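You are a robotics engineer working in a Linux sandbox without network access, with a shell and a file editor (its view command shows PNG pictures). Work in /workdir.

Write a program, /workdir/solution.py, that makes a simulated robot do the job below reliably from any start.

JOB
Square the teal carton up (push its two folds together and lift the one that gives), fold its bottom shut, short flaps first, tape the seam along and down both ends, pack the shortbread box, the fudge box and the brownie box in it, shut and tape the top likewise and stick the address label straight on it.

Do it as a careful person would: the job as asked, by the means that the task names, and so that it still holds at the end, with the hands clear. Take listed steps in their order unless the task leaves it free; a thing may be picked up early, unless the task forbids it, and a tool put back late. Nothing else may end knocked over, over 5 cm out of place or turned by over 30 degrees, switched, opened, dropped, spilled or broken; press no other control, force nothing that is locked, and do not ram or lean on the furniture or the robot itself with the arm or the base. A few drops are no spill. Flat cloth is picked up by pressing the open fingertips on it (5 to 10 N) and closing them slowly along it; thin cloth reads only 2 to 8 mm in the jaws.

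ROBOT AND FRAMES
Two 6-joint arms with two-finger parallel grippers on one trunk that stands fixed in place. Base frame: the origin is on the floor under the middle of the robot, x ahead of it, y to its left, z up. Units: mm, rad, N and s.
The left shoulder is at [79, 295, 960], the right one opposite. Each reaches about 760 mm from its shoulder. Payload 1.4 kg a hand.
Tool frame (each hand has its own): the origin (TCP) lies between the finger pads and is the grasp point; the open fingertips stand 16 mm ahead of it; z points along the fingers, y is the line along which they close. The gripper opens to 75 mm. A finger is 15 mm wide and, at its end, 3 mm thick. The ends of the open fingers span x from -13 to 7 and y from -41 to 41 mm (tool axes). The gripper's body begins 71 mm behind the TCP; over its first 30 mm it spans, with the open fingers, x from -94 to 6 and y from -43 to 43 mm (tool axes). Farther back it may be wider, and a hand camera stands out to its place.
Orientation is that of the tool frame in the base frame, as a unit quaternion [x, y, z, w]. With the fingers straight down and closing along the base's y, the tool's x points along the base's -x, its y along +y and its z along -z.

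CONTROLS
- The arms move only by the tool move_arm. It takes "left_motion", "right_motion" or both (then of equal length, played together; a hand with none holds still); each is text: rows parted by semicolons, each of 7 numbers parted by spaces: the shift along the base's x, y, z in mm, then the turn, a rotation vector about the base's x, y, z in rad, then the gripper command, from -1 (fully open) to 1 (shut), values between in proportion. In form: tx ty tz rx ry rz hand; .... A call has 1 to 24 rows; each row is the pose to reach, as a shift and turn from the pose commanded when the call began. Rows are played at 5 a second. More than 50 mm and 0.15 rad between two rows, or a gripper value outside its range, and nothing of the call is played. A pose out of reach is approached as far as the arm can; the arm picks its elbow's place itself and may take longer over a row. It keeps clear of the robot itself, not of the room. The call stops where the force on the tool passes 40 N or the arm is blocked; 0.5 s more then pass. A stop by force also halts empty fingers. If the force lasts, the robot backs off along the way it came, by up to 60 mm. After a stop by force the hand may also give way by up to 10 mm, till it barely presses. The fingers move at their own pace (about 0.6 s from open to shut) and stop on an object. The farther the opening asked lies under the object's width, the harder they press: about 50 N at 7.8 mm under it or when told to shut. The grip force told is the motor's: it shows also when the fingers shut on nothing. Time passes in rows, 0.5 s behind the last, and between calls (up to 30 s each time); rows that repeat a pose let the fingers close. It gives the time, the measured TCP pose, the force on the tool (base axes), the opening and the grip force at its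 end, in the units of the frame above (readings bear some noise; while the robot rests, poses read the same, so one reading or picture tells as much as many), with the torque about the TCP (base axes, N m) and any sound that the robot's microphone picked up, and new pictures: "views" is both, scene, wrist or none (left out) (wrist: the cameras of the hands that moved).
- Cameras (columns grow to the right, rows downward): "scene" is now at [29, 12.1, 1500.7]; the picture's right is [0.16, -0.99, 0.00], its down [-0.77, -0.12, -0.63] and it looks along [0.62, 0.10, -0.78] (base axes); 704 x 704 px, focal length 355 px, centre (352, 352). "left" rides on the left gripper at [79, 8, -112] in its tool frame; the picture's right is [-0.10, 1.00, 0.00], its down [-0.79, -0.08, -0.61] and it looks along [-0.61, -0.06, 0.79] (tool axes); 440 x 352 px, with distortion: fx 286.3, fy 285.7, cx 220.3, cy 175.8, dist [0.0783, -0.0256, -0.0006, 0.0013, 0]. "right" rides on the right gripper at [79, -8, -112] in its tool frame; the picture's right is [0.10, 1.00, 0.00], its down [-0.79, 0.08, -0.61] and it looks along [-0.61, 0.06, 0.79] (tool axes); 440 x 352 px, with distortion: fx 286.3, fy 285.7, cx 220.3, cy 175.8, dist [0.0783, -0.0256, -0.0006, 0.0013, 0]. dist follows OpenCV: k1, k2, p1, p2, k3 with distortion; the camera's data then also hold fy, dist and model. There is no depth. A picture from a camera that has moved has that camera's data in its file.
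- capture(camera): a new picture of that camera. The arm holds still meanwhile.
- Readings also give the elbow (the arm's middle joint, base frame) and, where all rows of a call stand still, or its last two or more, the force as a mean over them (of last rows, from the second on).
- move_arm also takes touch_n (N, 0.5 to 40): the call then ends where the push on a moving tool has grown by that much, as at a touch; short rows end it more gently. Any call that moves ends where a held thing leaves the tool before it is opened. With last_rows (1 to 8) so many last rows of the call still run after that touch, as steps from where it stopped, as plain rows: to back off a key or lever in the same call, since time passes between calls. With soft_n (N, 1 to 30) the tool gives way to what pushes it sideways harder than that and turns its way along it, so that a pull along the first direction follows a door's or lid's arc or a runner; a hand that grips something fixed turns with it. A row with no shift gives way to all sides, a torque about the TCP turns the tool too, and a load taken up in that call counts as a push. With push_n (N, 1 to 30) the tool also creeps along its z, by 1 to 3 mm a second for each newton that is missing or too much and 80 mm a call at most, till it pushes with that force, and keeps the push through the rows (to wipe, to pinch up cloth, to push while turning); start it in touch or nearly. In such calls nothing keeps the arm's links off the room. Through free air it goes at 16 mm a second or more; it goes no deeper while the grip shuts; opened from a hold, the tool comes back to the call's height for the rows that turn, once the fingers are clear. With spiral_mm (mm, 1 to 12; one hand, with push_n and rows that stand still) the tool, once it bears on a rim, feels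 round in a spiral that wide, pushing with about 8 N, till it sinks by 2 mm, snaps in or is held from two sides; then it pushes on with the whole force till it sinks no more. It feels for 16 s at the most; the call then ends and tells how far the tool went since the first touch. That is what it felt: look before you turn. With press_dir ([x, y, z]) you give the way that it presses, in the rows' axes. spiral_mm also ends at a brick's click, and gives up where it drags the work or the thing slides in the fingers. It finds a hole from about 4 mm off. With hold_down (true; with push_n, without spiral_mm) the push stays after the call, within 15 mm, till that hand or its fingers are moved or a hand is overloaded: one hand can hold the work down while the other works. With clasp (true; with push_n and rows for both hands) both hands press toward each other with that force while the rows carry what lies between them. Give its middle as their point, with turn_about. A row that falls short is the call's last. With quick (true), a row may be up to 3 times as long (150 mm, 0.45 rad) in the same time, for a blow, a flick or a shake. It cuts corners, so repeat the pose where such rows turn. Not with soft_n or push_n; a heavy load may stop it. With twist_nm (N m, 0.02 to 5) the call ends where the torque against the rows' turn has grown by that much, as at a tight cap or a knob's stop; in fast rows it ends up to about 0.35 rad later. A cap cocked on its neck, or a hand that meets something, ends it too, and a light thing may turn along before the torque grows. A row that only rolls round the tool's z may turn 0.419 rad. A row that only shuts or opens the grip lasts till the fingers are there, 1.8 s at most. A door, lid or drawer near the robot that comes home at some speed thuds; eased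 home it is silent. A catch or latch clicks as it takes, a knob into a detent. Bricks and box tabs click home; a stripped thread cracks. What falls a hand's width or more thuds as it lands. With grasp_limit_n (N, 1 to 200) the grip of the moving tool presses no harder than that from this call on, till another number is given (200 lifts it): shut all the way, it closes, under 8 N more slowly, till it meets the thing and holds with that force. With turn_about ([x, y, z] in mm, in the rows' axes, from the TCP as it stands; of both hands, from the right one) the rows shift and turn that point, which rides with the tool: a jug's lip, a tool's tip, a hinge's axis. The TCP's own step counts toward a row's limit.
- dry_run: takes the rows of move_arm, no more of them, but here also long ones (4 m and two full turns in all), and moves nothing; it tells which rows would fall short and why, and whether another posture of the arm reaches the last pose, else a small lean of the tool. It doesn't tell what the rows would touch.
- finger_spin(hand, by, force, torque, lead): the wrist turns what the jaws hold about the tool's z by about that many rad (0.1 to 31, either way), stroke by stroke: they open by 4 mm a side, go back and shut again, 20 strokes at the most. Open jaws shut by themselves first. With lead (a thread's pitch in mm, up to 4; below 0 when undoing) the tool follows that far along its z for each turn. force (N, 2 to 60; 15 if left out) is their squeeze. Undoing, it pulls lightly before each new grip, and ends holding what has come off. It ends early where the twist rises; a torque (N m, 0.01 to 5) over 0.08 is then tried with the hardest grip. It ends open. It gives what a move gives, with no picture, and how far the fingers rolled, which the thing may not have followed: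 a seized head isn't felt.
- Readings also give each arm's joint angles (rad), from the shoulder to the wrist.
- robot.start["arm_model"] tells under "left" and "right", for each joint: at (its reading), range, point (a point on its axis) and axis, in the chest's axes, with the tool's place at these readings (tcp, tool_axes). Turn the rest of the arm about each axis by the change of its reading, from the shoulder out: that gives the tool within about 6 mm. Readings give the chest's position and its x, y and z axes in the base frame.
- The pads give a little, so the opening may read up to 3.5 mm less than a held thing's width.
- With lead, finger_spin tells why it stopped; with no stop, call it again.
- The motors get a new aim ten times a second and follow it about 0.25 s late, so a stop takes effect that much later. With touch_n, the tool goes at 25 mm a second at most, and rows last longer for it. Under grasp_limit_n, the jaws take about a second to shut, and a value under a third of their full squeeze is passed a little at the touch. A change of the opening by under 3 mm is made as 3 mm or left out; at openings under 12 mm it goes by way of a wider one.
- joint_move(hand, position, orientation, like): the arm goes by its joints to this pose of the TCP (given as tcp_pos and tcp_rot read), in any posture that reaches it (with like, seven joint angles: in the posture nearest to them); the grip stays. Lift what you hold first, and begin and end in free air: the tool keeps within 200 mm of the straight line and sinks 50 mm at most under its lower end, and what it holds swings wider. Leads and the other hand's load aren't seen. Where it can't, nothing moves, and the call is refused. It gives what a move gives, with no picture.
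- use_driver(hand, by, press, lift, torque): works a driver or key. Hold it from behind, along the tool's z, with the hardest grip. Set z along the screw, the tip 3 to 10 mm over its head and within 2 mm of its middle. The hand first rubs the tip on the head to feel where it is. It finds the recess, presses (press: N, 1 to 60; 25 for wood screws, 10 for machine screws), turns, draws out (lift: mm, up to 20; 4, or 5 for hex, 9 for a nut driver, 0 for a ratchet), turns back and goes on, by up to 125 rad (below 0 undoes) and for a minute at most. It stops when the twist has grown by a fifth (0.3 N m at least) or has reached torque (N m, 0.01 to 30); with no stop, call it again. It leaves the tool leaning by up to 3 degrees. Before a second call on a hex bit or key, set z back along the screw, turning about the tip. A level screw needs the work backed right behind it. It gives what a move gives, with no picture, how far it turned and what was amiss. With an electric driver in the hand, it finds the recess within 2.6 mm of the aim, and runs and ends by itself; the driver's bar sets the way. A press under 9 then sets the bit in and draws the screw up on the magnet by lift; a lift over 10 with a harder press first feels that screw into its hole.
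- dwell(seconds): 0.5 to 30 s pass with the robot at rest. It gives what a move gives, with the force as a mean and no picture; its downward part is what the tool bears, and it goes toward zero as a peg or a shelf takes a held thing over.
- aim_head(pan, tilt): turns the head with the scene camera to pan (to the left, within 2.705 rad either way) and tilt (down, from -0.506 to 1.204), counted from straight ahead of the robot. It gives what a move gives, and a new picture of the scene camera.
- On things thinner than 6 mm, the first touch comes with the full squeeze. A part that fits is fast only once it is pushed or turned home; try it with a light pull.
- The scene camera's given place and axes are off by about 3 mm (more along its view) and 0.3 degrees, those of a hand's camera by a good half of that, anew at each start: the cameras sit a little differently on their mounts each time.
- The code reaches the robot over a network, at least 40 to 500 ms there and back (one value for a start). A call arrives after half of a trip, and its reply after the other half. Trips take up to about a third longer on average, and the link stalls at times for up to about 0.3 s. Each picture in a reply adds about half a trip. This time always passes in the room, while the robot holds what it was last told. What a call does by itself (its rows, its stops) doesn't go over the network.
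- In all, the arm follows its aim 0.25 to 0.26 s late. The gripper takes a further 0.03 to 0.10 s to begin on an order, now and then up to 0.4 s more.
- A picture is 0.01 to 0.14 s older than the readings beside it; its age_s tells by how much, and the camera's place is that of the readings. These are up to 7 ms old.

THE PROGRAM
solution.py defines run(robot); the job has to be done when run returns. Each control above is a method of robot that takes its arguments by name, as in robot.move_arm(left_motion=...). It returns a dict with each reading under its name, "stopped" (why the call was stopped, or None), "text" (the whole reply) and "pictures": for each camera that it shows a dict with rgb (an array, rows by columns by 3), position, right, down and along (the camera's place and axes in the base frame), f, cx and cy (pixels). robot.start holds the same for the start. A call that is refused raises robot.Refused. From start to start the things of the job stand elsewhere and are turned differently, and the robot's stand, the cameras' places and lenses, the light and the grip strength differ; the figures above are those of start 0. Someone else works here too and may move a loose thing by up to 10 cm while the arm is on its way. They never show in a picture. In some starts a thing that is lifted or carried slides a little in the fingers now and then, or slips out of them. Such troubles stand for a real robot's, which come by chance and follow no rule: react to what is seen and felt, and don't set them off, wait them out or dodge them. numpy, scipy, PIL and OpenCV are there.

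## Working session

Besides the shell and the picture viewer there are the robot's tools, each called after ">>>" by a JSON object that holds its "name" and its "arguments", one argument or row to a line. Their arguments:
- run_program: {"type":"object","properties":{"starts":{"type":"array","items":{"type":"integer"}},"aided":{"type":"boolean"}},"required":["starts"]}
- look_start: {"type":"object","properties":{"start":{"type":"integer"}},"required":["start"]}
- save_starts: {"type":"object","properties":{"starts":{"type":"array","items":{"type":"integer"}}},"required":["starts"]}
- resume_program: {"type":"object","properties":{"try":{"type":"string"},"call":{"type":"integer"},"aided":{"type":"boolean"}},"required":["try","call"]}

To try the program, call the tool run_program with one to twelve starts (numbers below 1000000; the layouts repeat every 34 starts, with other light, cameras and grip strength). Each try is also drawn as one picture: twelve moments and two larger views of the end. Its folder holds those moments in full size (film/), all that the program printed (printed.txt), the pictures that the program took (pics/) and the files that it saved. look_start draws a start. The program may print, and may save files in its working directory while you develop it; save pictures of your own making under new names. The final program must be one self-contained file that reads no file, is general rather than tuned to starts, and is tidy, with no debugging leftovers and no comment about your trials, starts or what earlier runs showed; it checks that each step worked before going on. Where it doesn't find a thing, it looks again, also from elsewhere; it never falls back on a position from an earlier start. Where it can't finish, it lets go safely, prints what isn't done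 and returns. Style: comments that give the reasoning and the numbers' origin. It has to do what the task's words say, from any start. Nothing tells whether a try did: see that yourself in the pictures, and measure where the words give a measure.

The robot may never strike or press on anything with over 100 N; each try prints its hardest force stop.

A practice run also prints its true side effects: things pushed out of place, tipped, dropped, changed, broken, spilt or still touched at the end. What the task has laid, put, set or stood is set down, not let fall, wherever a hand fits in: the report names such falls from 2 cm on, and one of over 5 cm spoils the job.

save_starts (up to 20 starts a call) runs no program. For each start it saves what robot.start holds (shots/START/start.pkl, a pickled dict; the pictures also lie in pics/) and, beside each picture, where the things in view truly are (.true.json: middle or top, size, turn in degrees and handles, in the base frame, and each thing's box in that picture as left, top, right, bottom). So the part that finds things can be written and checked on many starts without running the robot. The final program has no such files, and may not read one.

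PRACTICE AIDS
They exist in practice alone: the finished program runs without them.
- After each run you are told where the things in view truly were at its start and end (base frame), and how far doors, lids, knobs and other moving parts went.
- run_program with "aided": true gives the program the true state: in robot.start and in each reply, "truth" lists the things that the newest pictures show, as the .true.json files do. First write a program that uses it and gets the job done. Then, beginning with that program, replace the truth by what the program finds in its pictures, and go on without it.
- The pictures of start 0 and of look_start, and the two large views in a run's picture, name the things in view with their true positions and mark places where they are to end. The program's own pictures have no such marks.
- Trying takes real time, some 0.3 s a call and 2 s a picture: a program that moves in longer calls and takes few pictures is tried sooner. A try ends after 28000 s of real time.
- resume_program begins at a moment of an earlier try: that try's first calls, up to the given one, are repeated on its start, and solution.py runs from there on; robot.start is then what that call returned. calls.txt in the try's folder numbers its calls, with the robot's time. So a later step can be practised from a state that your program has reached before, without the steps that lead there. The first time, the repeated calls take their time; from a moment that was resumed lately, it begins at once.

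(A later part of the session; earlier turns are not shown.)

```bash
cd /workdir; sed -n 310,600p v2/h_job.py
```

```text
        """Put a box out of the way, if possible where the right hand can take it for packing."""
        blocks, standing = self.blocks(name), Carton(0, 0, self.station[2], 3, np.pi / 2).moved_to(self.station)
        plan = plan_relay(box_at(name, *self.places[name]), name, blocks, self.things(name) + standing.blocks(), self.corner, keep_clear)
        if not plan:
            return self.draw_nearer(name)
        _, hand, way, v, spot = plan
        self.grab(hand, name, lambda box: pick_key(box, way, *v))
        put = box_key(spot, way, *v[:2]).but(weight=1.0)
        travel(self.arms, blocks, {hand: box_held(spot, put)}, **{hand: put.but(45 * Z)})
        self.arms.move(8, **{hand: [put, put.but(weight=0, force=-Z)]})
        self.hold(hand, BOXES[name][1], name)
        free = put.but(weight=0, width=75)
        self.carried.clear()
        self.arms.move(15, **{hand: [free] * 4 + [free.but(45 * Z)]})
        self.places[name] = vec(*spot.middle[:2], azimuth(spot.R[:, 0]))
        return self.look_again(hand, name, 35, 0.4)

    def meets(self, name, blocks):
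        box = box_at(name, *self.places[name])
        outline = vec([box.at(x, y, 0) for x in np.linspace(-0.5, 0.5, 4) * box.size[0] for y in (-26, 26)]) * (1, 1, 0) + TABLE * Z
        return any(b.distance(outline).min() < 4 for b in blocks)

    def clear_away(self, name, blocks):
        for _ in range(5):
            self.attempt(lambda: self.meets(name, blocks) and self.relay(name, blocks), look=lambda: self.locate(name))

    def gun_room(self, to):
        """What the gun sweeps on its way there."""
        return [b for place in np.linspace(self.places['tape gun'], to, 4) for b in solid('tape gun', place)]

    def make_room(self):
        """The gun makes way, the flat carton is laid where both hands get at it, and no box stays where that is going to move."""
        (x, y, _), flat = self.station, self.flat
        # The hands need room to the left of the flat carton and in front of it; behind the standing one they don't reach.
        self.keep_clear = disc((x, y, TABLE), 165, 200) + self.gun_room(self.gun_work) + [
            Block(flat.middle, flat.R, (425, 270, 200)), Block(flat.middle - 150 * flat.R[:, 1], flat.R, (220, 130, 200)),
            Block((x + 150, y, TABLE), np.eye(3), (300, 320, 200))]
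        self.gun_to_work()
        slides = 0
        for _ in range(12):
            # With each slide that falls short, less will do.
            laid = norm(self.c.middle - flat.middle) < 12 + 5 * slides and abs(self.c.yaw - flat.yaw) < rad(4 + 2 * slides)
            swept = [] if laid else [footprint(c) for c in self.flat_stages(flat)[1:]]
            in_way = [name for name in BOXES if self.meets(name, swept or self.keep_clear)]
            if in_way:
                self.clear_away(in_way[0], swept + self.keep_clear)
                self.see_carton()
            elif swept:
                self.attempt(self.slide_flat, flat)
                slides += 1
            else:
                return
        raise Trouble('there is no room for the carton')

    # ---- squaring up

    def pry_flap(self):
        """Under the edge of the upper bottom flap there is a gap of 5 mm: the lower finger feels for it and hooks in."""
        arms, c = self.arms, with_flap(self.c, 0)
        self.reach(**{hand: k[0] for hand, k in plan_pry(c, self.things())[0].items()})
        seen, share = fit_carton(self.eyes.look('right'), self.c, 15, 0.05)
        if share < 0.5:
            raise Trouble('the carton has moved')
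        c = with_flap(seen, 0)
        keys = plan_pry(c, self.things())[0]
        R, ahead, edge = keys['right'][0].R, c.R[:, 1], flap_edge(c, 0)

        def low(p, force=ZERO, width=PRY_WIDTH):
            return lower_finger(p, R, width, force)

        def tip():
            return arms.pose('right')[0] - low(ZERO).p
        hold, top = keys['left'][1], edge + 12 * ahead + CARD * Z
        arms.move(20, left=hold.but(10 * Z, force=ZERO), right=low(top + 12 * Z))
        arms.move(6, left=hold, right=[low(top), low(top - 5 * Z, -Z)])
        # The flap's face gives the height. Rubbing on the table the finger would jam, so it creeps up to the gap in the air, steered by the readings.
        level = tip()[2] - 7
        aim = (edge - RUN_UP * ahead) * (1, 1, 0) + (level + 2) * Z
        arms.move(10, right=[low(tip() + 10 * Z), low(aim + 16 * Z), low(aim + 2 * Z)])
        for _ in range(5):
            aim[2] += np.clip(0.8 * (level - tip()[2]), -2, 3)
            aim = aim + 2 * ahead
            arms.move(right=[low(aim)] * 2)
        arms.move(4, right=low(aim + 15 * ahead))
        hooked = tip()
        up = level - TABLE - 6
        arms.move(5, right=[low(hooked, 2 * ahead), low(hooked + 3 * Z, 2.5 * ahead + Z)])
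        # The pad clings to the edge. Wedging it deeper would shove the carton, so it lifts till the flap takes a set.
        way = unit(Z + 0.5 * ahead)
        for _ in range(12):
            angle = np.arcsin(np.clip(((tip() - hooked)[2] - 5) / FLAP, 0, 1))
            if angle > rad(31):
                break
            arms.move(right=[low(tip() + 4 * way, np.clip(arms.push('right') @ way + 1, 2.5, 8) * way)] * 2)
        if arms.push('right') @ way < 2:
            raise Trouble('the finger slipped off the flap')
        arms.wait(4)
        shift = np.clip((tip() - flap_edge(c, angle)) @ ahead - 5, -8, 20) * ahead + (up - 2) * Z
        inside = [low(shift + flap_edge(c, rad(10)) + depth * R[:, 2]) for depth in (4, 17)]
        shutting = [low(shift + flap_edge(c, rad(20)) + 18 * R[:, 2], 2 * way, width) for width in (PRY_WIDTH, 18, 4)]
        bend, further, loose, away = [k.but(shift) for k in keys['right'][4:]]
        arms.move(6, right=inside)
        arms.move(6, dict(grasp_limit_n=45), right=shutting + [bend] * 4)
        self.hold('right', CARD + 4, 'flap')
        # Held bent for some seconds, the flap stays up by itself.
        arms.move(10, right=further)
        arms.wait(6)
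        off = hold.but(force=ZERO)
        arms.move(12, right=[loose.but(width=0)] * 2 + [loose] * 2 + [away])
        arms.move(12, left=[off, off.but(40 * Z)])
        self.see_carton(with_flap(c, RAISED), with_flap(c, RAISED / 2))
        if -self.c.flaps[BOTTOM, 'back'] < ENOUGH:
            raise Trouble('the flap did not stay up')

    def swing(self):
        """The left hand pushes its fold toward the other one, which the right hand lifts by the flap next to it."""
        arms = self.arms
        if self.c.shear < rad(15) and -self.c.flaps[BOTTOM, 'back'] < ENOUGH:
            self.pry_flap()
        c = self.c
        swing, side, _ = plan_swing(c, self.things())
        keys, entry, (dip, skew) = swing_keys(c, swing, side), entry_keys(c, *swing[3:5], side), swing[3:5]
        first = keys['left'][0].but(force=ZERO)
        self.reach(left=first.but(40 * Z), right=entry[0])
        self.carton_unmoved()
        arms.move(8, left=[first.but(10 * Z), first, first.but(force=-6 * Z * (c.shear < rad(15)))])
        arms.move(10, dict(grasp_limit_n=45), right=entry[1:] + entry[-1:] * 4)
        self.hold('right', CARD + 2, 'flap')
        arms.move(10, **keys)
        self.hold('right', CARD, 'flap')
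        # The folds spring back, so they are bent well past square and held there.
        self.c = c = swing_stages(with_flap(c, 0), swing)[-1]
        keys, off = overbend_keys(c, dip, skew, side), arms.goal['left'].but(force=ZERO)
        arms.move(10, left=off, right=keys[0])
        arms.move(left=[off.but(10 * Z - 45 * off.R[:, 2]), off.but(60 * Z - 130 * off.R[:, 2])])
        self.park('left')
        arms.move(10, right=keys[1:])
        arms.wait(8)
        self.c = c = c.but(shear=np.pi / 2)
        key = flap_key(c, dip, skew, side)
        arms.move(10, right=key)
        self.hold('right', CARD, 'flap')
        if fit_carton(self.eyes.look(), with_flap(c, dip), 40, 0.3)[1] < 0.3:
            arms.move(10, right=entry[-1].but(10 * Z))
            raise Trouble('the carton did not open')
        self.stand(key, dip, skew, side)

    def square(self):
        def look():
            """A carton that has left the jaws may lie more or less open, or stand already."""
            lying = self.c.but(turns=0, yaw=-np.pi / 2 if self.c.turns else self.c.yaw, flaps=None)
            states = [with_flap(lying.but(shear=rad(shear)), RAISED) for shear in (2, 25, 45, 65, 85)] + [lying.but(shear=rad(2))]
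            self.see_tumbled(*[c.moved_to(self.c.middle) for c in states + [lying.but(turns=1, shear=rad(85), yaw=self.station[2])]])
            if self.c.shear < rad(20):
                self.make_room()
        self.attempt(lambda: self.c.turns or self.swing(), look=look, tries=5)

    def stand(self, key, dip, skew, side):
        arms, (x, y, yaw) = self.arms, self.station
        for yaw in yaw - rad([0, 12, 24]):  # the wrist may not roll the whole way
            to = self.c.but(turns=1, yaw=yaw + np.pi).moved_to(vec(x, y))
            keys = stand_keys(self.c, key, to, dip, skew, side)
            if solve('right', keys)[2].min() > 0.15:
                break
        arms.move(25, right=keys[:-1])
        arms.move(8, right=keys[-1])
        key = keys[-1].but(force=ZERO, width=50)
        arms.move(15, right=[key.but(width=0), key.but(width=30), key, key.but(-90 * key.R[:, 2])])
        # Half a turn later the carton looks the same, but the flap that was held is now that of the near wall.
        c = folded(to.but(yaw=yaw), ['front'], -0.55 * dip)
        self.see_carton(*[c.but(shear=rad(shear)).moved_to(to.middle) for shear in (88, 78)])

    # ---- folding

    def grip_flap(self, hand, keys):
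        self.reach(**{hand: keys[0]})
        self.carton_unmoved()
        self.arms.move(15, dict(grasp_limit_n=45), **{hand: keys[1:2] + keys[2:3] * 5})
        self.hold(hand, CARD, 'flap')

    def centre(self, slack=1):
        """The standing carton is drawn to the station by a flap."""
        to = self.c.but(yaw=self.station[2]).moved_to(self.station)
        for _ in range(3):
            if norm(self.c.middle - to.middle) < 18 * slack and abs(self.c.yaw - to.yaw) < rad(4) * slack:
                return
            hand, keys, *_ = plan_drag(self.c, to, self.things())
            self.grip_flap(hand, keys)
            self.arms.move(12, **{hand: keys[3:9]})
            self.arms.move(15, **{hand: [keys[9]] * 2 + keys[10:]})
            self.c = to.but(flaps=self.c.flaps)
            self.see_carton()

    def bend(self, wall):
        """A flap keeps 0.58 of the angle at which it was held for some seconds."""
        arms, c = self.arms, self.c
        hand, side, _, v = plan_bend(c, wall, self.things())
        keys = bend_keys(c, wall, v, side)
        self.grip_flap(hand, keys)
        for key, angle in zip(keys[3:8], np.linspace(c.flaps[upper_end(c), wall], v[2], 6)[1:]):
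            with suppress(Short):  # the wrist may be kept a little way off the robot's plate
                arms.move(12, **{hand: key})
            caught = norm(arms.pose(hand)[0] - key.p) > 18
            if caught:
                angle -= rad(12)
                break
        arms.wait(4 if wall in HANDS else 9)
        self.c = folded(c, [wall], max(0.58 * angle, c.flaps[upper_end(c), wall]))
        self.hold(hand, CARD, 'flap')
        rest, loose, away = bend_keys(c, wall, (*v[:2], self.c.flaps[upper_end(c), wall] / 0.58), side)[8:]
        arms.move(15, **{hand: [rest, loose, loose, away]})
        if caught:
            raise Trouble('a flap could not be bent')
        self.see_carton()

    def bend_to(self, wall, enough):
        def look():
            """Seen edge on, a flap's angle hardly shows; a hand's camera looks from the side."""
            self.see_tumbled(*[folded(self.c, [wall], rad(angle)) for angle in (-30, -5, 20, 45)], most=4)
        self.attempt(lambda: self.c.flaps[upper_end(self.c), wall] < enough and self.bend(wall), look=look)

    def fold_short(self):
        """Both short flaps are pushed far into the carton, so that they come to rest level."""
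        arms, c = self.arms, self.c
        v = plan_short(c, self.things())[0]
        self.reach(**{hand: short_key(c, hand, 0, 0, v) for hand in HANDS})
        self.carton_unmoved()
        push, aim, lever = np.full(2, SHORT_NM * 1000 / LEVER), np.full(2, rad(42)), np.full(2, LEVER)
        arms.move(10, **{hand: [short_key(c, hand, rad(24), 0, v), short_key(c, hand, aim[0], 0.8 * push[0], v)] for hand in HANDS})
        passed = [np.zeros(2)] * 4
        for turn in range(20):
            angle, reach = np.transpose([short_state(c, hand, arms.pose(hand)[0]) for hand in HANDS])
            passed.append(angle.copy())
            if ((angle > OVERBENT - rad(5)) | (angle < passed[-5] + rad(2))).all():  # the boxes may stop a flap a little sooner
                break
            if angle.mean() < rad(60):  # so far the pushes are mostly level, and any difference would slide the carton
                angle[:] = angle.mean()
            push = np.clip(push + 4 * (aim - angle) * (turn > 0), 2, np.where(angle > rad(125), 6, 9))
            aim, lever = np.minimum(angle + rad(13), OVERBENT), np.clip(lever + (LEVER - reach) / 2, 42, 75)
            arms.move(10, **{hand: short_key(c, hand, aim[i], push[i], v, lever[i]) for i, hand in enumerate(HANDS)})
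        arms.wait(8)
        keys = {hand: [short_key(c, hand, rad(a), 0, v) for a in (125, 100, 70)] for hand in HANDS}
        arms.move(20, **{hand: k + [k[-1].but(70 * Z)] for hand, k in keys.items()})
        met = angle < OVERBENT + rad(13)  # a hand that has missed its flap overshoots
        for hand, bent in zip(np.array(HANDS)[met], angle[met]):
            self.c = folded(self.c, [hand], max(0.58 * bent, c.flaps[upper_end(c), hand]))
        if angle.min() < rad(110) or not met.all():
            raise Trouble('a short flap did not go down')
        self.c = folded(c, HANDS, np.pi / 2).but(shear=np.pi / 2).moved_to(c.middle)
        self.see_carton()

    def fold(self):
        self.attempt(self.centre)
        for wall in HANDS:
            self.bend_to(wall, rad(60))
        self.attempt(lambda: (self.centre(2), self.fold_short()))
        self.attempt(self.centre)
        self.bend_long()

    def bend_long(self):
        """The long flaps have to lean in so far that the open jaws can straddle both."""
        for wall in long_walls(self.c)[::-1]:
            self.bend_to(wall, rad(36))

    # ---- taping

    def grip_gun(self, key):
        self.arms.move(15, right=[key.but(up * Z, width=48, weight=0) for up in (50, 0)])
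        self.arms.jaws('right', 0, grasp_limit_n=200)
        self.hold('right', HANDLE.size[1], 'tape gun')
        if self.gun_home is None:
            self.gun_home = self.places['tape gun']

    def pivot_gun(self, to):
        self.reach(right=plan_pivot(self.places['tape gun'], to, self.blocks('tape gun'))[0][0].but(70 * Z, width=48))
        before = self.places['tape gun']
        self.look_again('right', 'tape gun')
        # The handle's ends hardly show from here, so only what is seen across it counts.
        along = heading(before[2])
        self.places['tape gun'] -= ((self.places['tape gun'] - before) @ along) * along
        keys = plan_pivot(self.places['tape gun'], to, self.blocks('tape gun'))[0]
        self.grip_gun(keys[0])
        self.arms.move(20, right=keys)
        self.arms.jaws('right', 48)
        self.arms.move(right=keys[-1].but(80 * Z, width=48))
        self.places['tape gun'] = to

    def move_gun(self, to):
        for name in BOXES:
            if name in self.places and self.meets(name, self.gun_room(to)):
                self.clear_away(name, self.keep_clear + self.gun_room(to))
```

```bash
cd /workdir; cat tmp/sweep.py; cat v2/z_dev.py; cat v2/i_run.py; cat v2/c_things.py
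```

```text
"""planning-only run of the Job on the layouts: perfect arms, believed = true"""
import sys,traceback
exec(open('/workdir/tmp/lib2.py').read())
class Fake:
    def __init__(s,n):
        s.start=pickle.load(open(f'/workdir/shots/{n}/start.pkl','rb')); s.t=0
        s.P={h:(vec(s.start[h+'_tcp_pos']),Rotation.from_quat(s.start[h+'_tcp_rot']).as_matrix(),-1) for h in SIDE}
    def rep(s):
        r={'stopped':None,'text':'heard rip'}
        for h,(p,R,g) in s.P.items():
            q,_=inverse(h,p+16*R[:,2],R); k=SIDE[h]
            if s.arms and s.arms.pending.get(h) is not None: q=s.arms.pending[h]
            r.update({h+'_tcp_pos':p,h+'_tcp_rot':Rotation.from_matrix(R).as_quat(),h+'_grip_width':37.5*(1-g),h+'_joint angles':[-k*q[0],q[1],0,q[2],q[3],k*q[4]+np.pi/2,-k*q[5]]})
        return r
    arms=None
    def move_arm(s,**kw):
        for h in SIDE:
            if h+'_motion' in kw:
                rows=kw[h+'_motion'].split(';'); v=vec([float(x) for x in rows[-1].split()]); p,R,g=s.P[h]; s.P[h]=(p+v[:3],from_vector(v[3:6])@R,v[6])
        s.t+=0.8+len(rows)/5
        return s.rep()
    def __getattr__(s,k): return lambda **kw:s.rep()
_play=Arms.play
def play(s,rows,o): s.pending={**getattr(s,'pending',{}),**{h:solve(h,[r[-1][3]])[0][0] for h,r in rows.items()}}; s.robot.arms=s; _play(s,rows,o)
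Arms.play=play
LOG=[]
def spy(name,pick):
    f=globals()[name]
    def g(*a,**k):
        r=f(*a,**k); m=pick(r,a)
        if m is not None: LOG.append((name[5:9],m))
        return r
    globals()[name]=g
mn=lambda m:int(np.min(m))
spy('plan_pry',lambda r,a:mn(r[1])); spy('plan_swing',lambda r,a:mn(r[2])); spy('plan_bend',lambda r,a:mn(r[2])); spy('plan_short',lambda r,a:mn(r[1])); spy('plan_lay_down',lambda r,a:mn(r[1])); spy('plan_upright',lambda r,a:r[0][0]+str(mn(r[2]))+' '+I(r[3]*(1,57,100))); spy('plan_steady',lambda r,a:mn(r[1]))
spy('plan_rake',lambda r,a:'%d,%d'%(mn(r[2]),57*r[1][0])); spy('plan_pack',lambda r,a:mn(r[2])); spy('plan_press',lambda r,a:mn(r[1])); spy('plan_slide',lambda r,a:'%d'%mn(r[1])); spy('plan_label',lambda r,a:mn(r[2])); spy('plan_pivot',lambda r,a:mn(r[1]))
spy('plan_relay',lambda r,a:r and '%s%s>%s:%d'%(a[1][0],r[1][0].upper(),I(r[4].middle[:2]),r[0]))
FL=['']
class Dry(Job):
    def make_room(s): f=s.flat; FL[0]=I([*f.middle[:2],57.3*f.yaw])+' gun '+I(s.gun_work*(1,1,57))+' gap %d'%min(footprint(f).gap(b) for b in solid('tape gun',s.gun_work)); Job.make_room(s)
    def setup(s,n):
        C,B=layout(n); T=LAY[n]; s.edge=T['swirl lollipop']['centre'][0]-158+6; s.c=C; yn=T['swirl lollipop']['centre'][1]-463; yn=yn-60*(yn%50!=45)
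        s.true={k:vec(*B[k].middle[:2],azimuth(B[k].R[:,0])) for k in BOXES}; t=T['address label']; s.true['label']=vec(*t['centre'][:2],rad(t['yaw']+90))
        rng=np.random.default_rng(n); s.true['tape gun']=vec(s.edge+220,min(yn-373+rng.uniform(-15,15),C.y-365),rad(5+rng.uniform(-12,12))); s.places['tray']=vec(s.edge+220,yn+463,0); s.yn=yn
    def find_flat(s): travel(s.arms,[UNKNOWN],**REST)
    def calibrate(s,v,blocks,near):
        for h in HANDS:
            for k in calibration_keys(h,s.c,blocks,near) if FULL else []: s.reach(blocks,**{h:k})
    def locate(s,name):
        p=s.places.pop(name,None); p=s.true[name] if p is None else p
        s.park(blocks=[UNKNOWN])
        if FULL: s.look_at(*p[:2],LOOKS[name][2],200+1.2*LOOKS[name][3])
        s.places[name]=p
    def see_tumbled(s,*st):
        s.park(blocks=[b for c in st for b in c.blocks()]); s.look_at(*st[0].middle[:2],110,380,[vec(29,12,1500)],[b for c in st for b in c.blocks()]); s.see_carton()
    def look_again(s,*a): pass
    def carton_unmoved(s): pass
    def hold(s,*a,**k): pass
    def see_label(s): s.see_carton(); return label_place(s.c)
    def see_carton(s,*st):
        st=st or [s.c]; s.park(blocks=[b for c in st for b in c.blocks()]); s.c=st[0]
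    def pry_flap(s):
        keys=plan_pry(s.c,s.things())[0]; s.reach(**{h:k[0] for h,k in keys.items()}); s.arms.move(**{h:k[1:] for h,k in keys.items()}); s.c=with_flap(s.c,RAISED); s.see_carton()
    def attempt(s,step,*a,**k): return step(*a)
Eyes.look=lambda s,c='scene':None
stands_up=lambda *a:0; taped=lambda *a:True; find=lambda *a:[]; fit_carton=lambda v,c,*a:(c,1)
args=sys.argv[1:]; FULL='full' in args; upto=int(([a[2:] for a in args if a.startswith('to')]+[99])[0])
for n in [int(a) for a in args if a.isdigit()]:
    LOG.clear(); job=Dry(Fake(n)); job.setup(n); t=time.time(); end='ok'
    try:
        for i,(name,step) in enumerate(job.steps()[:upto]): step(); LOG.append(('|',''))
    except Trouble as e: end='FAIL %s %s'%(e,[(f.name,f.lineno) for f in traceback.extract_tb(e.__traceback__)][1:-1])
    print(n,'e%d y%d'%(job.edge,job.yn),I(job.station[:2]),FL,' '.join('%s%s'%(a if a!='rela' else '',b) for a,b in LOG if a=='|' or not isinstance(b,int) or b<12 or a=='pres'),end,'%ds/%ds'%(job.arms.robot.t,time.time()-t),flush=True)

import pickle,traceback,builtins
np.set_printoptions(precision=2,suppress=True,linewidth=170)
I=lambda v: ','.join('%d'%round(x) for x in np.ravel(v))
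MARK=None; UPTO=99
LOGF=open('log.txt','a'); JOB=[None]; LOOKED=[]; TRUTH={}
def log(*a): builtins.print('%d'%JOB[0].arms.robot.n,*a,file=LOGF,flush=True)
class Count:
    def __init__(s,r,n=0): s.r=r; s.n=n; s.start=r.start; s.Refused=r.Refused
    def __getattr__(s,k):
        def f(**kw):
            s.n+=1; r=getattr(s.r,k)(**kw); h=[l for l in r['text'].splitlines() if l.startswith('heard')]
            if h and 'rip' not in h[0] or r.get('stopped'): log('   !',r.get('stopped'),*h)
            for l in r['text'].splitlines():
                if 'leant' in l or 'out of reach' in l: log('   !',l[:150])
            if r.get('truth') is not None and k=='capture': TRUTH.clear(); TRUTH.update({t['name']:t for t in r['truth']})
            return r
        return f
CLS={'Key':Key,'Block':Block,'Carton':Carton}
def pack(o):
    if isinstance(o,dict): return {k:pack(v) for k,v in o.items()}
    if isinstance(o,list): return [pack(v) for v in o]
    if type(o).__name__ in CLS: return ('@',type(o).__name__,vars(o))
    return o
def unpack(o):
    if isinstance(o,dict): return {k:unpack(v) for k,v in o.items()}
    if isinstance(o,list): return [unpack(v) for v in o]
    if isinstance(o,tuple) and len(o)==3 and isinstance(o[0],str) and o[0]=='@': x=object.__new__(CLS[o[1]]); x.__dict__.update(o[2]); return x
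    return o
def state(job):
    return pack({'arms':{k:v for k,v in vars(job.arms).items() if k not in('robot','reading')},'job':{k:v for k,v in vars(job).items() if k not in('arms','eyes','view')},'error':job.eyes.error,'reading':{k:v for k,v in job.arms.reading.items() if k.startswith(('left_','right_'))}})
OPP={'front':'back','back':'front','left':'right','right':'left'}
def true_carton(T,c0):
    out=[]
    for swap in (0,1):
        c=c0.but(); P={}; name=lambda w: OPP[w] if swap else w
        for n,t in T.items():
            w=n.split()
            if not n.startswith('teal carton') or 'centre' not in t: continue
            if n.endswith('flap'): k=(TOP if w[3]=='top' else BOTTOM),name(w[2]); c.flaps[k]=rad(t['now']); P[k]=t['centre']
            elif n.endswith('wall'): c.shear=rad(180-t['now'] if w[2]=='back' else t['now']); P[name(w[2])]=t['centre']
            elif n=='teal carton': P[name('front')]=t['centre']
        def res(v):
            B=c.but(x=v[0],y=v[1],yaw=v[2]).panels()
            return np.r_[np.ravel([B[k].middle[:2]-p[:2] for k,p in P.items()]),0.01*(v[0]-c0.x),0.01*(v[1]-c0.y),3*(v[2]-c0.yaw)]
        r=least_squares(res,[c.x,c.y,c.yaw]); out.append((r.cost+50*abs(r.x[2]-c0.yaw),c.but(x=r.x[0],y=r.x[1],yaw=r.x[2])))
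    return min(out,key=lambda o:o[0])[1]
def true_pose(T,c0):
    c=Carton(0,0,0,0,np.pi/2); P={}
    for n,t in T.items():
        w=n.split()
        if not n.startswith('teal carton') or 'centre' not in t: continue
        if n.endswith('flap'): k=(TOP if w[3]=='top' else BOTTOM),OPP[w[2]]; c.flaps[k]=rad(t['now']); P[k]=t['centre']
        elif n.endswith('wall'): P[OPP[w[2]]]=t['centre']
        elif n=='teal carton': P['back']=t['centre']
    if len(P)<3: return None
    B=c.own_panels(); a=vec([B[k].middle-c.rise/2 for k in P]); b=vec(list(P.values()))
    r,e=Rotation.align_vectors(b-b.mean(0),a-a.mean(0)); R=r.as_matrix()
    return b.mean(0)-R@a.mean(0),R,'%d/%.0f'%(len(P),e)
def tell(c):
    e=upper_end(c); return '%s y%.0f t%d s%.0f f%s'%(I(c.middle[:2]),np.degrees(c.yaw),c.turns,np.degrees(c.shear),I(np.degrees([c.flaps[e if c.turns%2 else BOTTOM,w] for w in WALLS])))
def true_place(name):
    T=TRUTH
    if name in BOXES and name in T: return I([*T[name]['centre'],T[name]['yaw'],T[name].get('tilt',0)])
    if name=='label' and 'address label' in T: t=T['address label']; return I([*t['centre'],t['yaw']+90])
    if name=='tape gun' and 'red tape gun' in T: t=T['red tape gun']; return I([*(vec(t['centre'])+spin(2,rad(t['yaw']))@(GUN_CENTRE-vec(-141,46,0))),t['yaw']])
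def wrapf(owner,name,after=None,before=None):
    f=getattr(owner,name) if owner else globals()[name]
    def g(*a,**k):
        if before: before(*a,**k)
        r=f(*a,**k)
        if after: after(r,*a,**k)
        return r
    setattr(owner,name,g) if owner else globals().__setitem__(name,g)
def looked(v,eyes,cam='scene'):
    LOOKED.append(dict(n=eyes.arms.robot.n,cam=cam,truth=dict(TRUTH),state=pickle.dumps(state(JOB[0])),pic={k:(cv2.imencode('.png',np.asarray(x))[1] if k=='rgb' else x) for k,x in eyes.arms.reading['pictures'][cam].items()}))
    pickle.dump(LOOKED[-1],open('look_%04d.pkl'%LOOKED[-1]['n'],'wb')); LOOKED.clear()
wrapf(Eyes,'look',looked)
wrapf(Eyes,'calibrate',lambda r,e,*a: log('calib',tell(r[0]),'true',tell(true_carton(TRUTH,r[0])),I(100*r[1]),e.error['scene'][:3].round(1),*[np.degrees(e.arms.zero[h]).round(1) for h in HANDS]))
wrapf(None,'fit_carton',lambda r,v,c,span,turn: log('  carton',span,'%.2f'%r[1],tell(r[0]),'true',tell(true_carton(TRUTH,r[0]))))
wrapf(None,'fit',lambda r,v,m,around,span,turn: span in(20,30,40) and log('  fit',v.camera,span,I([*r[0][:2],np.degrees(r[0][2])]),'%.2f %.2f'%(r[1],v.coverage(m(*r[0])))))
placed=lambda name: name in JOB[0].places and I([*JOB[0].places[name][:2],np.degrees(JOB[0].places[name][2])])
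wrapf(Job,'locate',lambda r,j,name: log('locate',name,placed(name),'true',true_place(name)))
wrapf(Job,'look_again',lambda r,j,h,name,*a: log('again',h,name,placed(name),'true',true_place(name)))
wrapf(Job,'hold',before=lambda j,h,w,what,**k: log('  hold',what,j.arms.opening(h)))
wrapf(Job,'see_label',lambda r,j: log('label',I([*r.middle[:2],np.degrees(azimuth(r.R[:,0]))]),'carton',tell(j.c),'true',true_place('label')))
wrapf(None,'taped',lambda r,v,c: log('taped',r,*[I([100*v.amount('teal',[lid(c)+tape_axes(c)@vec(x+dx,y,0) for dx in (-15,0,15) for y in ys]) for ys in ((-8,0,8),(-52,-44,44,52))]) for x in (-80,0,80)]))
wrapf(None,'stands_up',lambda r,v,c: log('  stands %.2f'%r))
wrapf(Job,'run_tape',lambda r,j: log('strip good',r))
wrapf(Roller,'go',lambda r,s,x,z,p,*a,**k: log('  roll %d,%d,%d'%(x,z,np.degrees(p)),I(s.place()),*[l[6:] for l in s.arms.reading['text'].splitlines() if l.startswith('heard')]))
for nm in 'slide_flat draw_nearer relay pry_flap swing lay_down stand_upright stand centre bend fold_short pivot_gun take_gun put_back shut_long run_tape pack_box take_label let_go'.split():
    if hasattr(Job,nm): wrapf(Job,nm,before=lambda j,*a,nm=nm: log(nm.upper(),*[x for x in a if isinstance(x,str)]))
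for nm,pick in dict(plan_pry=lambda r:I(r[1]),plan_slide=lambda r:I(r[1]),plan_swing=lambda r:(I(np.degrees(r[0][:5])),r[1],I(r[2])),plan_pivot=lambda r:I(r[1]),plan_bend=lambda r:(r[0],I(r[2])),plan_short=lambda r:I(r[1]),plan_lay_down=lambda r:I(r[1]),plan_upright=lambda r:(r[0],I(r[2]),r[3]),plan_steady=lambda r:I(r[1]),plan_rake=lambda r:(r[0],r[1],I(r[2])),plan_pack=lambda r:(r[0],I(r[2])),plan_label=lambda r:(r[0],I(r[2])),plan_relay=lambda r:r and (int(r[0]),r[1],r[2],r[3].round(2).tolist(),I(r[4].middle))).items():
    wrapf(None,nm,lambda r,*a,nm=nm,pick=pick,**k: log('  ',nm,pick(r)))
VERB=[0]
wrapf(Job,'run_tape',before=lambda j: log('  seam tip',I(j.arms.pose('left')[0]-j.arms.goal['left'].p),j.arms.opening('left'),j.arms.goal['left'].width))
def moved(r,arms,*a,**k):
    if VERB[0]:
        for h in HANDS:
            if h in k: g=arms.goal[h]; p,R=arms.pose(h); log('     ',h,'goal',I(g.p),'miss',I(p-g.p),I(np.degrees(to_vector(R@g.R.T))),'F',I(g.force),'w',arms.opening(h))
        if VERB[0]>1:
            JOB[0].eyes.look(); P=true_pose(TRUTH,JOB[0].c)
            log('        true',P and (I(P[0]),'yaw %d roll %d turn %d'%tuple(np.degrees([azimuth(P[1][:,0]),np.arcsin(P[1][2,0]),np.arctan2(-P[1][2,1],P[1][2,2])])),P[2],[I((arms.pose(h)[0]-P[0])@P[1]) for h in HANDS]))
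wrapf(Arms,'move',moved)
wrapf(Job,'see_tumbled',lambda r,j,*a,**k: log('tumbled',tell(j.c)))
wrapf(Job,'let_go',before=lambda *a:VERB.__setitem__(0,0))
wrapf(None,'short_state',lambda r,c,h,tip: log('     ',h[0],I([np.degrees(r[0]),r[1]]),I(JOB[0].arms.goal[h].force)))
def print(*a,**k):
    builtins.print(*a,**k)
    if JOB[0]: log('PRINT',*a)
def run(robot):
    first=0
    if MARK is None: job=Job(Count(robot))
    else:
        n,first,st=pickle.loads(MARK); st=unpack(st); r=Count(robot,n); r.start={**st['reading'],**robot.start}
        job=Job(r); job.arms.__dict__.update(st['arms']); job.__dict__.update(st['job']); job.eyes.error=st['error']
    JOB[0]=job; done=[]
    if MARK is not None:
        if job.flat is None and first<3: job.choose_places()
        if job.corner is None: job.corner=vec(job.edge,job.places['tape gun'][1]-70)
        if norm(job.arms.goal['left'].p-REST['left'].p)+norm(job.arms.goal['right'].p-REST['right'].p)<2: job.view=job.eyes.look()
        else: job.park(); job.view=job.eyes.look()
    try:
        if 'prelude' in globals(): prelude(job)
        for i,(name,step) in enumerate(job.steps()):
            if first<=i<UPTO:
                log('=====',i,name,job.arms.reading.get('clock')); step(); done.append('%d:%d'%(i+1,job.arms.robot.n))
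                pickle.dump((job.arms.robot.n,i+1,state(job)),open('mark_%d.pkl'%(i+1),'wb'))
    except Exception as e:
        print('TROUBLE',repr(e),[(f.name,f.lineno) for f in traceback.extract_tb(e.__traceback__) if f.name not in('g','<lambda>','run','attempt')])
    print(*done)
    job.arms.robot.aim_head(pan=0,tilt=-0.5)


def run(robot):
    job = Job(robot)
    steps = job.steps()
    try:
        while steps:
            steps[0][1]()
            del steps[0]
        print('done')
    except Exception as trouble:  # whatever went wrong, the hands have to let go
        print('stopped: %s\nnot done: %s' % (trouble, ', '.join(name for name, _ in steps)))
        for safe_end in (job.let_go, job.park):
            with suppress(Exception):
                safe_end()


# ------------------------------------------------------------------ things

LONG, SHORT, CARD, FLAP = 210.0, 150.0, 3.5, 76.0  # the carton's inside, its card and its flaps
RIM = {'long': 50.5, 'short': 47.0}  # the flaps' creases, from the middle of the walls
WALLS = ('front', 'left', 'back', 'right')
BOTTOM, TOP = -1, 1
BOXES = {'shortbread box': (120, 50, 38), 'fudge box': (90, 48, 32), 'brownie box': (75, 52, 36)}
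GUN_WEIGHT, GUN_CENTRE = 4.6, vec(-135, 45, 0)


class Carton:
    """The carton as twelve panels.

    Its own axes are x along the front wall, y toward its top and z toward the back wall; the origin
    is the middle of the front wall's inner face. shear is the angle between front and left wall (near
    zero when flat), flaps[end, wall] how far a flap is folded in. It rests on the table after so many
    quarter turns about x: lying, bottom up, lying on its back wall, upright.
    """

    def __init__(self, x, y, yaw, turns=0, shear=rad(2), flaps=None):
        self.x, self.y, self.yaw, self.turns, self.shear = x, y, yaw, turns, shear
        self.flaps = dict(flaps or {(end, wall): 0.0 for end in (BOTTOM, TOP) for wall in WALLS})

    def but(self, **changes):
        return Carton(**{**vars(self), **changes})

    @property
    def R(self):
        return spin(2, self.yaw) @ spin(0, -self.turns * np.pi / 2)

    @property
    def origin(self):
        height = (CARD, RIM['long'] + FLAP, CARD + SHORT * np.sin(self.shear), RIM['long'] + CARD / 2)[self.turns]
        return vec(self.x, self.y, TABLE + height)

    @property
    def rise(self):
        """From the front wall to the back wall, in the carton's own axes."""
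        return SHORT * vec(np.cos(self.shear), 0, np.sin(self.shear))

    @property
    def middle(self):
        return self.at(*self.rise / 2)

    def at(self, *local):
        return self.origin + self.R @ vec(local)

    def moved_to(self, middle):
        x, y = vec(self.x, self.y) + middle[:2] - self.middle[:2]
        return self.but(x=x, y=y)

    def own_panels(self):
        up = self.rise / SHORT
        side = cross(up, Y)
        walls = {'front': (ZERO, -Z), 'back': (self.rise, Z),
                 'left': (self.rise / 2 - LONG / 2 * X, side), 'right': (self.rise / 2 + LONG / 2 * X, -side)}
        panels = {}
        for wall, (inner, out) in walls.items():
            width, rim = (LONG, RIM['long']) if wall in ('front', 'back') else (SHORT, RIM['short'])
            middle = inner + out * CARD / 2
            panels[wall] = Block(middle, axes(out, y=Y), (width + CARD, 2 * rim, CARD))
            for end in (BOTTOM, TOP):
                c, s = np.cos(self.flaps[end, wall]), np.sin(self.flaps[end, wall])
                along = end * c * Y - s * out
                R = axes(c * out + end * s * Y, y=along)
                panels[end, wall] = Block(middle + end * rim * Y + along * FLAP / 2, R, (width - 6, FLAP, CARD))
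        return panels

    def panels(self):
        origin, R = self.origin, self.R
        return {name: b.placed(origin, R) for name, b in self.own_panels().items()}

    def blocks(self):
        return list(self.panels().values())

    def body(self):
        """The walls and what they enclose, as one block."""
        return Block(self.middle, self.R, (LONG + 2 * CARD, 2 * RIM['long'] + CARD, SHORT + 2 * CARD))


def upper_end(c):
    return BOTTOM if c.turns == 1 else TOP


def flat_at(x, y, yaw):
    return Carton(0, 0, yaw).moved_to(vec(x, y))


def footprint(flat):
    return Block(flat.middle, flat.R, (362, 255, 200))


def box_at(name, x, y, yaw):
    return Block((x, y, TABLE + BOXES[name][2] / 2), spin(2, yaw), BOXES[name])


# The gun's own axes: x from handle to nose, y toward the side with the roll, z off the table
# when it lies there; the origin is the middle of its roller.
HANDLE = Block((-235, 29, 0), np.eye(3), (120, 22, 32))
GUN = [HANDLE, Block((-113, 58, 0), np.eye(3), (104, 104, 58)), Block((-30, 16, 0), np.eye(3), (84, 56, 58))]


def gun_at(x, y, yaw):
    """The roller and axes of the gun lying with its centre of gravity at x, y."""
    return vec(x, y, TABLE + 29) - spin(2, yaw) @ GUN_CENTRE, spin(2, yaw)


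def label_at(x, y, yaw):
    """The label on its feeder, whose edge it overhangs by 20 mm toward -x."""
    return Block((x, y, TABLE + 75), spin(2, yaw), (90, 56, 0.3))


def tray_at(x, y, yaw, height=16):
    """The wooden tray of another job, to the left."""
    return Block((x, y, TABLE + height / 2), spin(2, yaw), (260, 190, height))


def solid(name, place):
    """The blocks that a thing at its place takes up."""
    if name in BOXES:
        return [box_at(name, *place)]
    if name == 'tape gun':
        return [block.placed(*gun_at(*place)) for block in GUN]
    if name == 'label':
        label = label_at(*place)
        return [Block(label.at(38, 0, -37.5), label.R, (118, 120, 75)), label]
    return [tray_at(*place, 105)]  # with the biscuits that stand on it


DEPTH = 400.0  # of the free part of the table; behind it the leaflets lean back


def leaflets(edge):
    return Block((edge + DEPTH + 60, 0, TABLE + 130), spin(1, rad(23)), (10, 2000, 290))
```

```bash
cd /workdir; cat v2/a_geo.py | sed -n 1,200p
```

```text
"""Make up, pack, tape and label the teal carton with two arms.

Units are mm, rad, N and s in the robot's base frame. A hand's pose is the
point midway between its fingertips together with its tool axes.
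"""
import re
from contextlib import suppress

import cv2
import numpy as np
from scipy.optimize import least_squares
from scipy.spatial.distance import cdist
from scipy.spatial.transform import Rotation

X, Y, Z = np.eye(3)
ZERO = np.zeros(3)
rad = np.radians
HANDS = ('left', 'right')
SIDE = {'left': 1, 'right': -1}
TABLE = 740.0  # height of the table top


class Trouble(Exception):
    """A step did not come out as it should."""


# ---------------------------------------------------------------- geometry

def vec(*v):
    return np.array(v if len(v) > 1 else v[0], float)


def norm(v):
    return np.linalg.norm(v, axis=-1)


def unit(v):
    return np.asarray(v, float) / norm(v)[..., None]


def cross(u, v):
    return vec(u[1] * v[2] - u[2] * v[1], u[2] * v[0] - u[0] * v[2], u[0] * v[1] - u[1] * v[0])


def wrap(angle, period=2 * np.pi):
    return (angle + period / 2) % period - period / 2


def spin(axis, angle):
    """Rotation matrices about the x (0), y (1) or z (2) axis; angle may be an array."""
    R = np.zeros(np.shape(angle) + (3, 3))
    i, j = (axis + 1) % 3, (axis + 2) % 3
    R[..., axis, axis] = 1
    R[..., i, i] = R[..., j, j] = np.cos(angle)
    R[..., j, i] = np.sin(angle)
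    R[..., i, j] = -np.sin(angle)
    return R


def from_vector(v):
    return Rotation.from_rotvec(v).as_matrix()


def to_vector(R):
    return Rotation.from_matrix(R).as_rotvec()


def axes(z, x=None, y=None):
    """Axes with the given z, and x or y as near as may be to the given one."""
    z = unit(z)
    y = unit(cross(z, x) if y is None else y - (y @ z) * z)
    return np.column_stack([cross(y, z), y, z])


def heading(azimuth, dip=0.0):
    return vec(np.cos(azimuth) * np.cos(dip), np.sin(azimuth) * np.cos(dip), -np.sin(dip))


def azimuth(v):
    return np.arctan2(v[1], v[0])


class Block:
    """A box in space: middle, axes (columns) and full size."""

    def __init__(self, middle, R, size):
        self.middle, self.R, self.size = vec(middle), R, vec(size)

    def distance(self, points):
        d = abs((points - self.middle) @ self.R) - self.size / 2
        return norm(np.maximum(d, 0)) + np.minimum(d.max(-1), 0)

    def at(self, *local):
        return self.middle + self.R @ vec(local)

    def corners(self):
        signs = vec([[i, j, k] for i in (-1, 1) for j in (-1, 1) for k in (-1, 1)])
        return self.middle + (signs * self.size / 2) @ self.R.T

    def gap(self, other):
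        """How far two upright blocks keep apart, seen from above."""
        return min(a.distance(b.corners() * (1, 1, 0) + a.middle[2] * Z).min() for a, b in ((self, other), (other, self)))

    def placed(self, origin, R):
        return Block(origin + R @ self.middle, R @ self.R, self.size)


# -------------------------------------------------------------- kinematics
# Link lengths and ranges are those of robot.start["arm_model"]. The six angles
# used here are shoulder yaw, shoulder pitch, elbow, wrist pitch, wrist yaw, roll.

RANGE = vec([[-2.58, 3.01], [-1.535, 2.059], [0.035, 3.054], [-1.535, 1.535], [-1.535, 1.535], [-2.059, 2.059]])
UPPER, FORE = 264.0, np.hypot(245, 60)
TOOL = vec([[0, 0, 1], [0, 1, 0], [-1, 0, 0]])  # tool axes in the last link's
TIP = vec(44, 0, 182.3)  # fingertips from the wrist, in tool axes
AHEAD = 16.0  # fingertips ahead of the TCP


def shoulder(hand):
    return vec(60, 300 * SIDE[hand], 960)


def links(hand, q):
    """Origin and axes of the upper arm, forearm, pitch link and tool for joint angles q."""
    q = np.asarray(q)
    R = spin(2, q[..., 0])
    top = shoulder(hand) + 20 * R[..., 0]
    R1 = R @ spin(1, q[..., 1])
    elbow = top + UPPER * R1[..., 2]
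    R2 = R1 @ spin(1, q[..., 2] - np.pi / 2)
    pitch = elbow + R2 @ vec(245, 0, 60)
    R3 = R2 @ spin(1, q[..., 3])
    wrist = pitch + 74 * R3[..., 0]
    T = R3 @ spin(2, q[..., 4]) @ spin(0, q[..., 5]) @ TOOL
    return (top, R1), (elbow, R2), (pitch, R3), (wrist + T @ TIP, T)


def forward(hand, q):
    return links(hand, q)[3]


def inverse(hand, p, R):
    """Joint angles for poses, and how far (rad) each pose keeps from the nearest limit."""
    w = p - R @ TIP - shoulder(hand)
    yaw = np.arctan2(w[..., 1], w[..., 0])
    M = spin(2, -yaw) @ R
    wrist_yaw = np.arcsin(np.clip(M[..., 1, 2], -1, 1))
    pitch = np.arctan2(-M[..., 2, 2], M[..., 0, 2])
    out = np.hypot(w[..., 0], w[..., 1]) - 20 - 74 * np.cos(pitch)
    up = w[..., 2] + 74 * np.sin(pitch)
    d = np.maximum(np.hypot(out, up), 1)
    lift = np.arctan2(out, up) - np.arccos(np.clip((UPPER ** 2 + d * d - FORE ** 2) / (2 * UPPER * d), -1, 1))
    slope = np.arctan2(UPPER * np.cos(lift) - up, out - UPPER * np.sin(lift)) + np.arctan2(60, 245)
    M = spin(2, -wrist_yaw) @ spin(1, -pitch) @ M
    roll = np.arctan2(M[..., 2, 1], M[..., 1, 1])
    q = np.stack([yaw, lift, wrap(slope - lift) + np.pi / 2, wrap(pitch - slope), wrist_yaw, roll], -1)
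    room = np.minimum(q - RANGE[:, 0], RANGE[:, 1] - q).min(-1)
    return q, np.minimum(room, (UPPER + FORE - 2 - d) / 60)


def jacobian(hand, q):
    """Fingertip motion (m, rad) for each radian of each joint."""
    (top, R1), (elbow, _), (pitch, R3), (tip, T) = links(hand, q)
    wrist = tip - T @ TIP
    axis = np.stack([Z + 0 * tip] + [R1[..., 1]] * 3 + [R3[..., 2], T[..., 2]], -2)
    through = np.stack([shoulder(hand) + 0 * tip, top, elbow, pitch, wrist, wrist], -2)
    return np.concatenate([np.cross(axis, (tip[..., None, :] - through) / 1000), axis], -1)


def hand_shape():
    """Balls that cover the shut hand (tool axes, from the fingertips): x, y, z, radius, jaw."""
    balls = []
    # The finger is a wedge: upright on the camera's side, sloping on the other, thickening upward.
    for back, x0 in ((0, -8), (10, -15), (22, -25), (38, -40), (58, -62), (70, -92)):
        for x in np.linspace(x0, 6, 2 + int((6 - x0) / 25)):
            balls += [(x, s * (3 + back * 0.29), -back, 0, s) for s in (-1, 1)]
    balls += [(x, y, -86, 12, 0) for x in np.linspace(-87, -3, 6) for y in (-34, -12, 12, 34) if x in (-87, -3) or abs(y) > 30]
    balls += [(-44, 0, z, 32, 0) for z in (-120, -150, -182)]
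    balls += [(x, 0, -132, 8, 0) for x in (0, 20, 40, 60)] + [(85, y, -134, 17, 0) for y in (-8, 8)]  # camera
    return vec(balls)


HAND_BALLS = hand_shape()
FORE_BALLS = vec([[245, 0, 60, 50], [185, 0, 60, 42], [125, 0, 55, 42], [65, 0, 40, 56], [0, 0, 10, 85]])
PITCH_BALLS = vec([[81, 0, 72, 33], [51, 0, 70, 32], [74, 0, 45, 32], [66, 0, 2, 33], [24, 0, 30, 33]])
RADII = np.r_[HAND_BALLS[:, 3], FORE_BALLS[:, 3], PITCH_BALLS[:, 3]]
# How far each ball lies from the fingertips: the first centimetres are meant to touch the work.
BEHIND = np.r_[-HAND_BALLS[:, 2], np.full(10, 200.0)]


def arm_balls(hand, q, width):
    """Centres of the balls that cover hand, wrist and forearm, for rows of joint angles."""
    _, (elbow, R2), (pitch, R3), (tip, T) = links(hand, q)
    local = HAND_BALLS[:, :3] + np.multiply.outer(np.multiply.outer(width / 2, HAND_BALLS[:, 4]), Y)
    parts = (tip, T, local), (elbow, R2, FORE_BALLS[:, :3]), (pitch, R3, PITCH_BALLS[:, :3])
    return np.concatenate([p[:, None] + b @ R.transpose(0, 2, 1) for p, R, b in parts], 1)


def arm_gap(left, right):
    return min((cdist(a, b) - RADII - RADII[:, None]).min() for a, b in zip(left, right))
```

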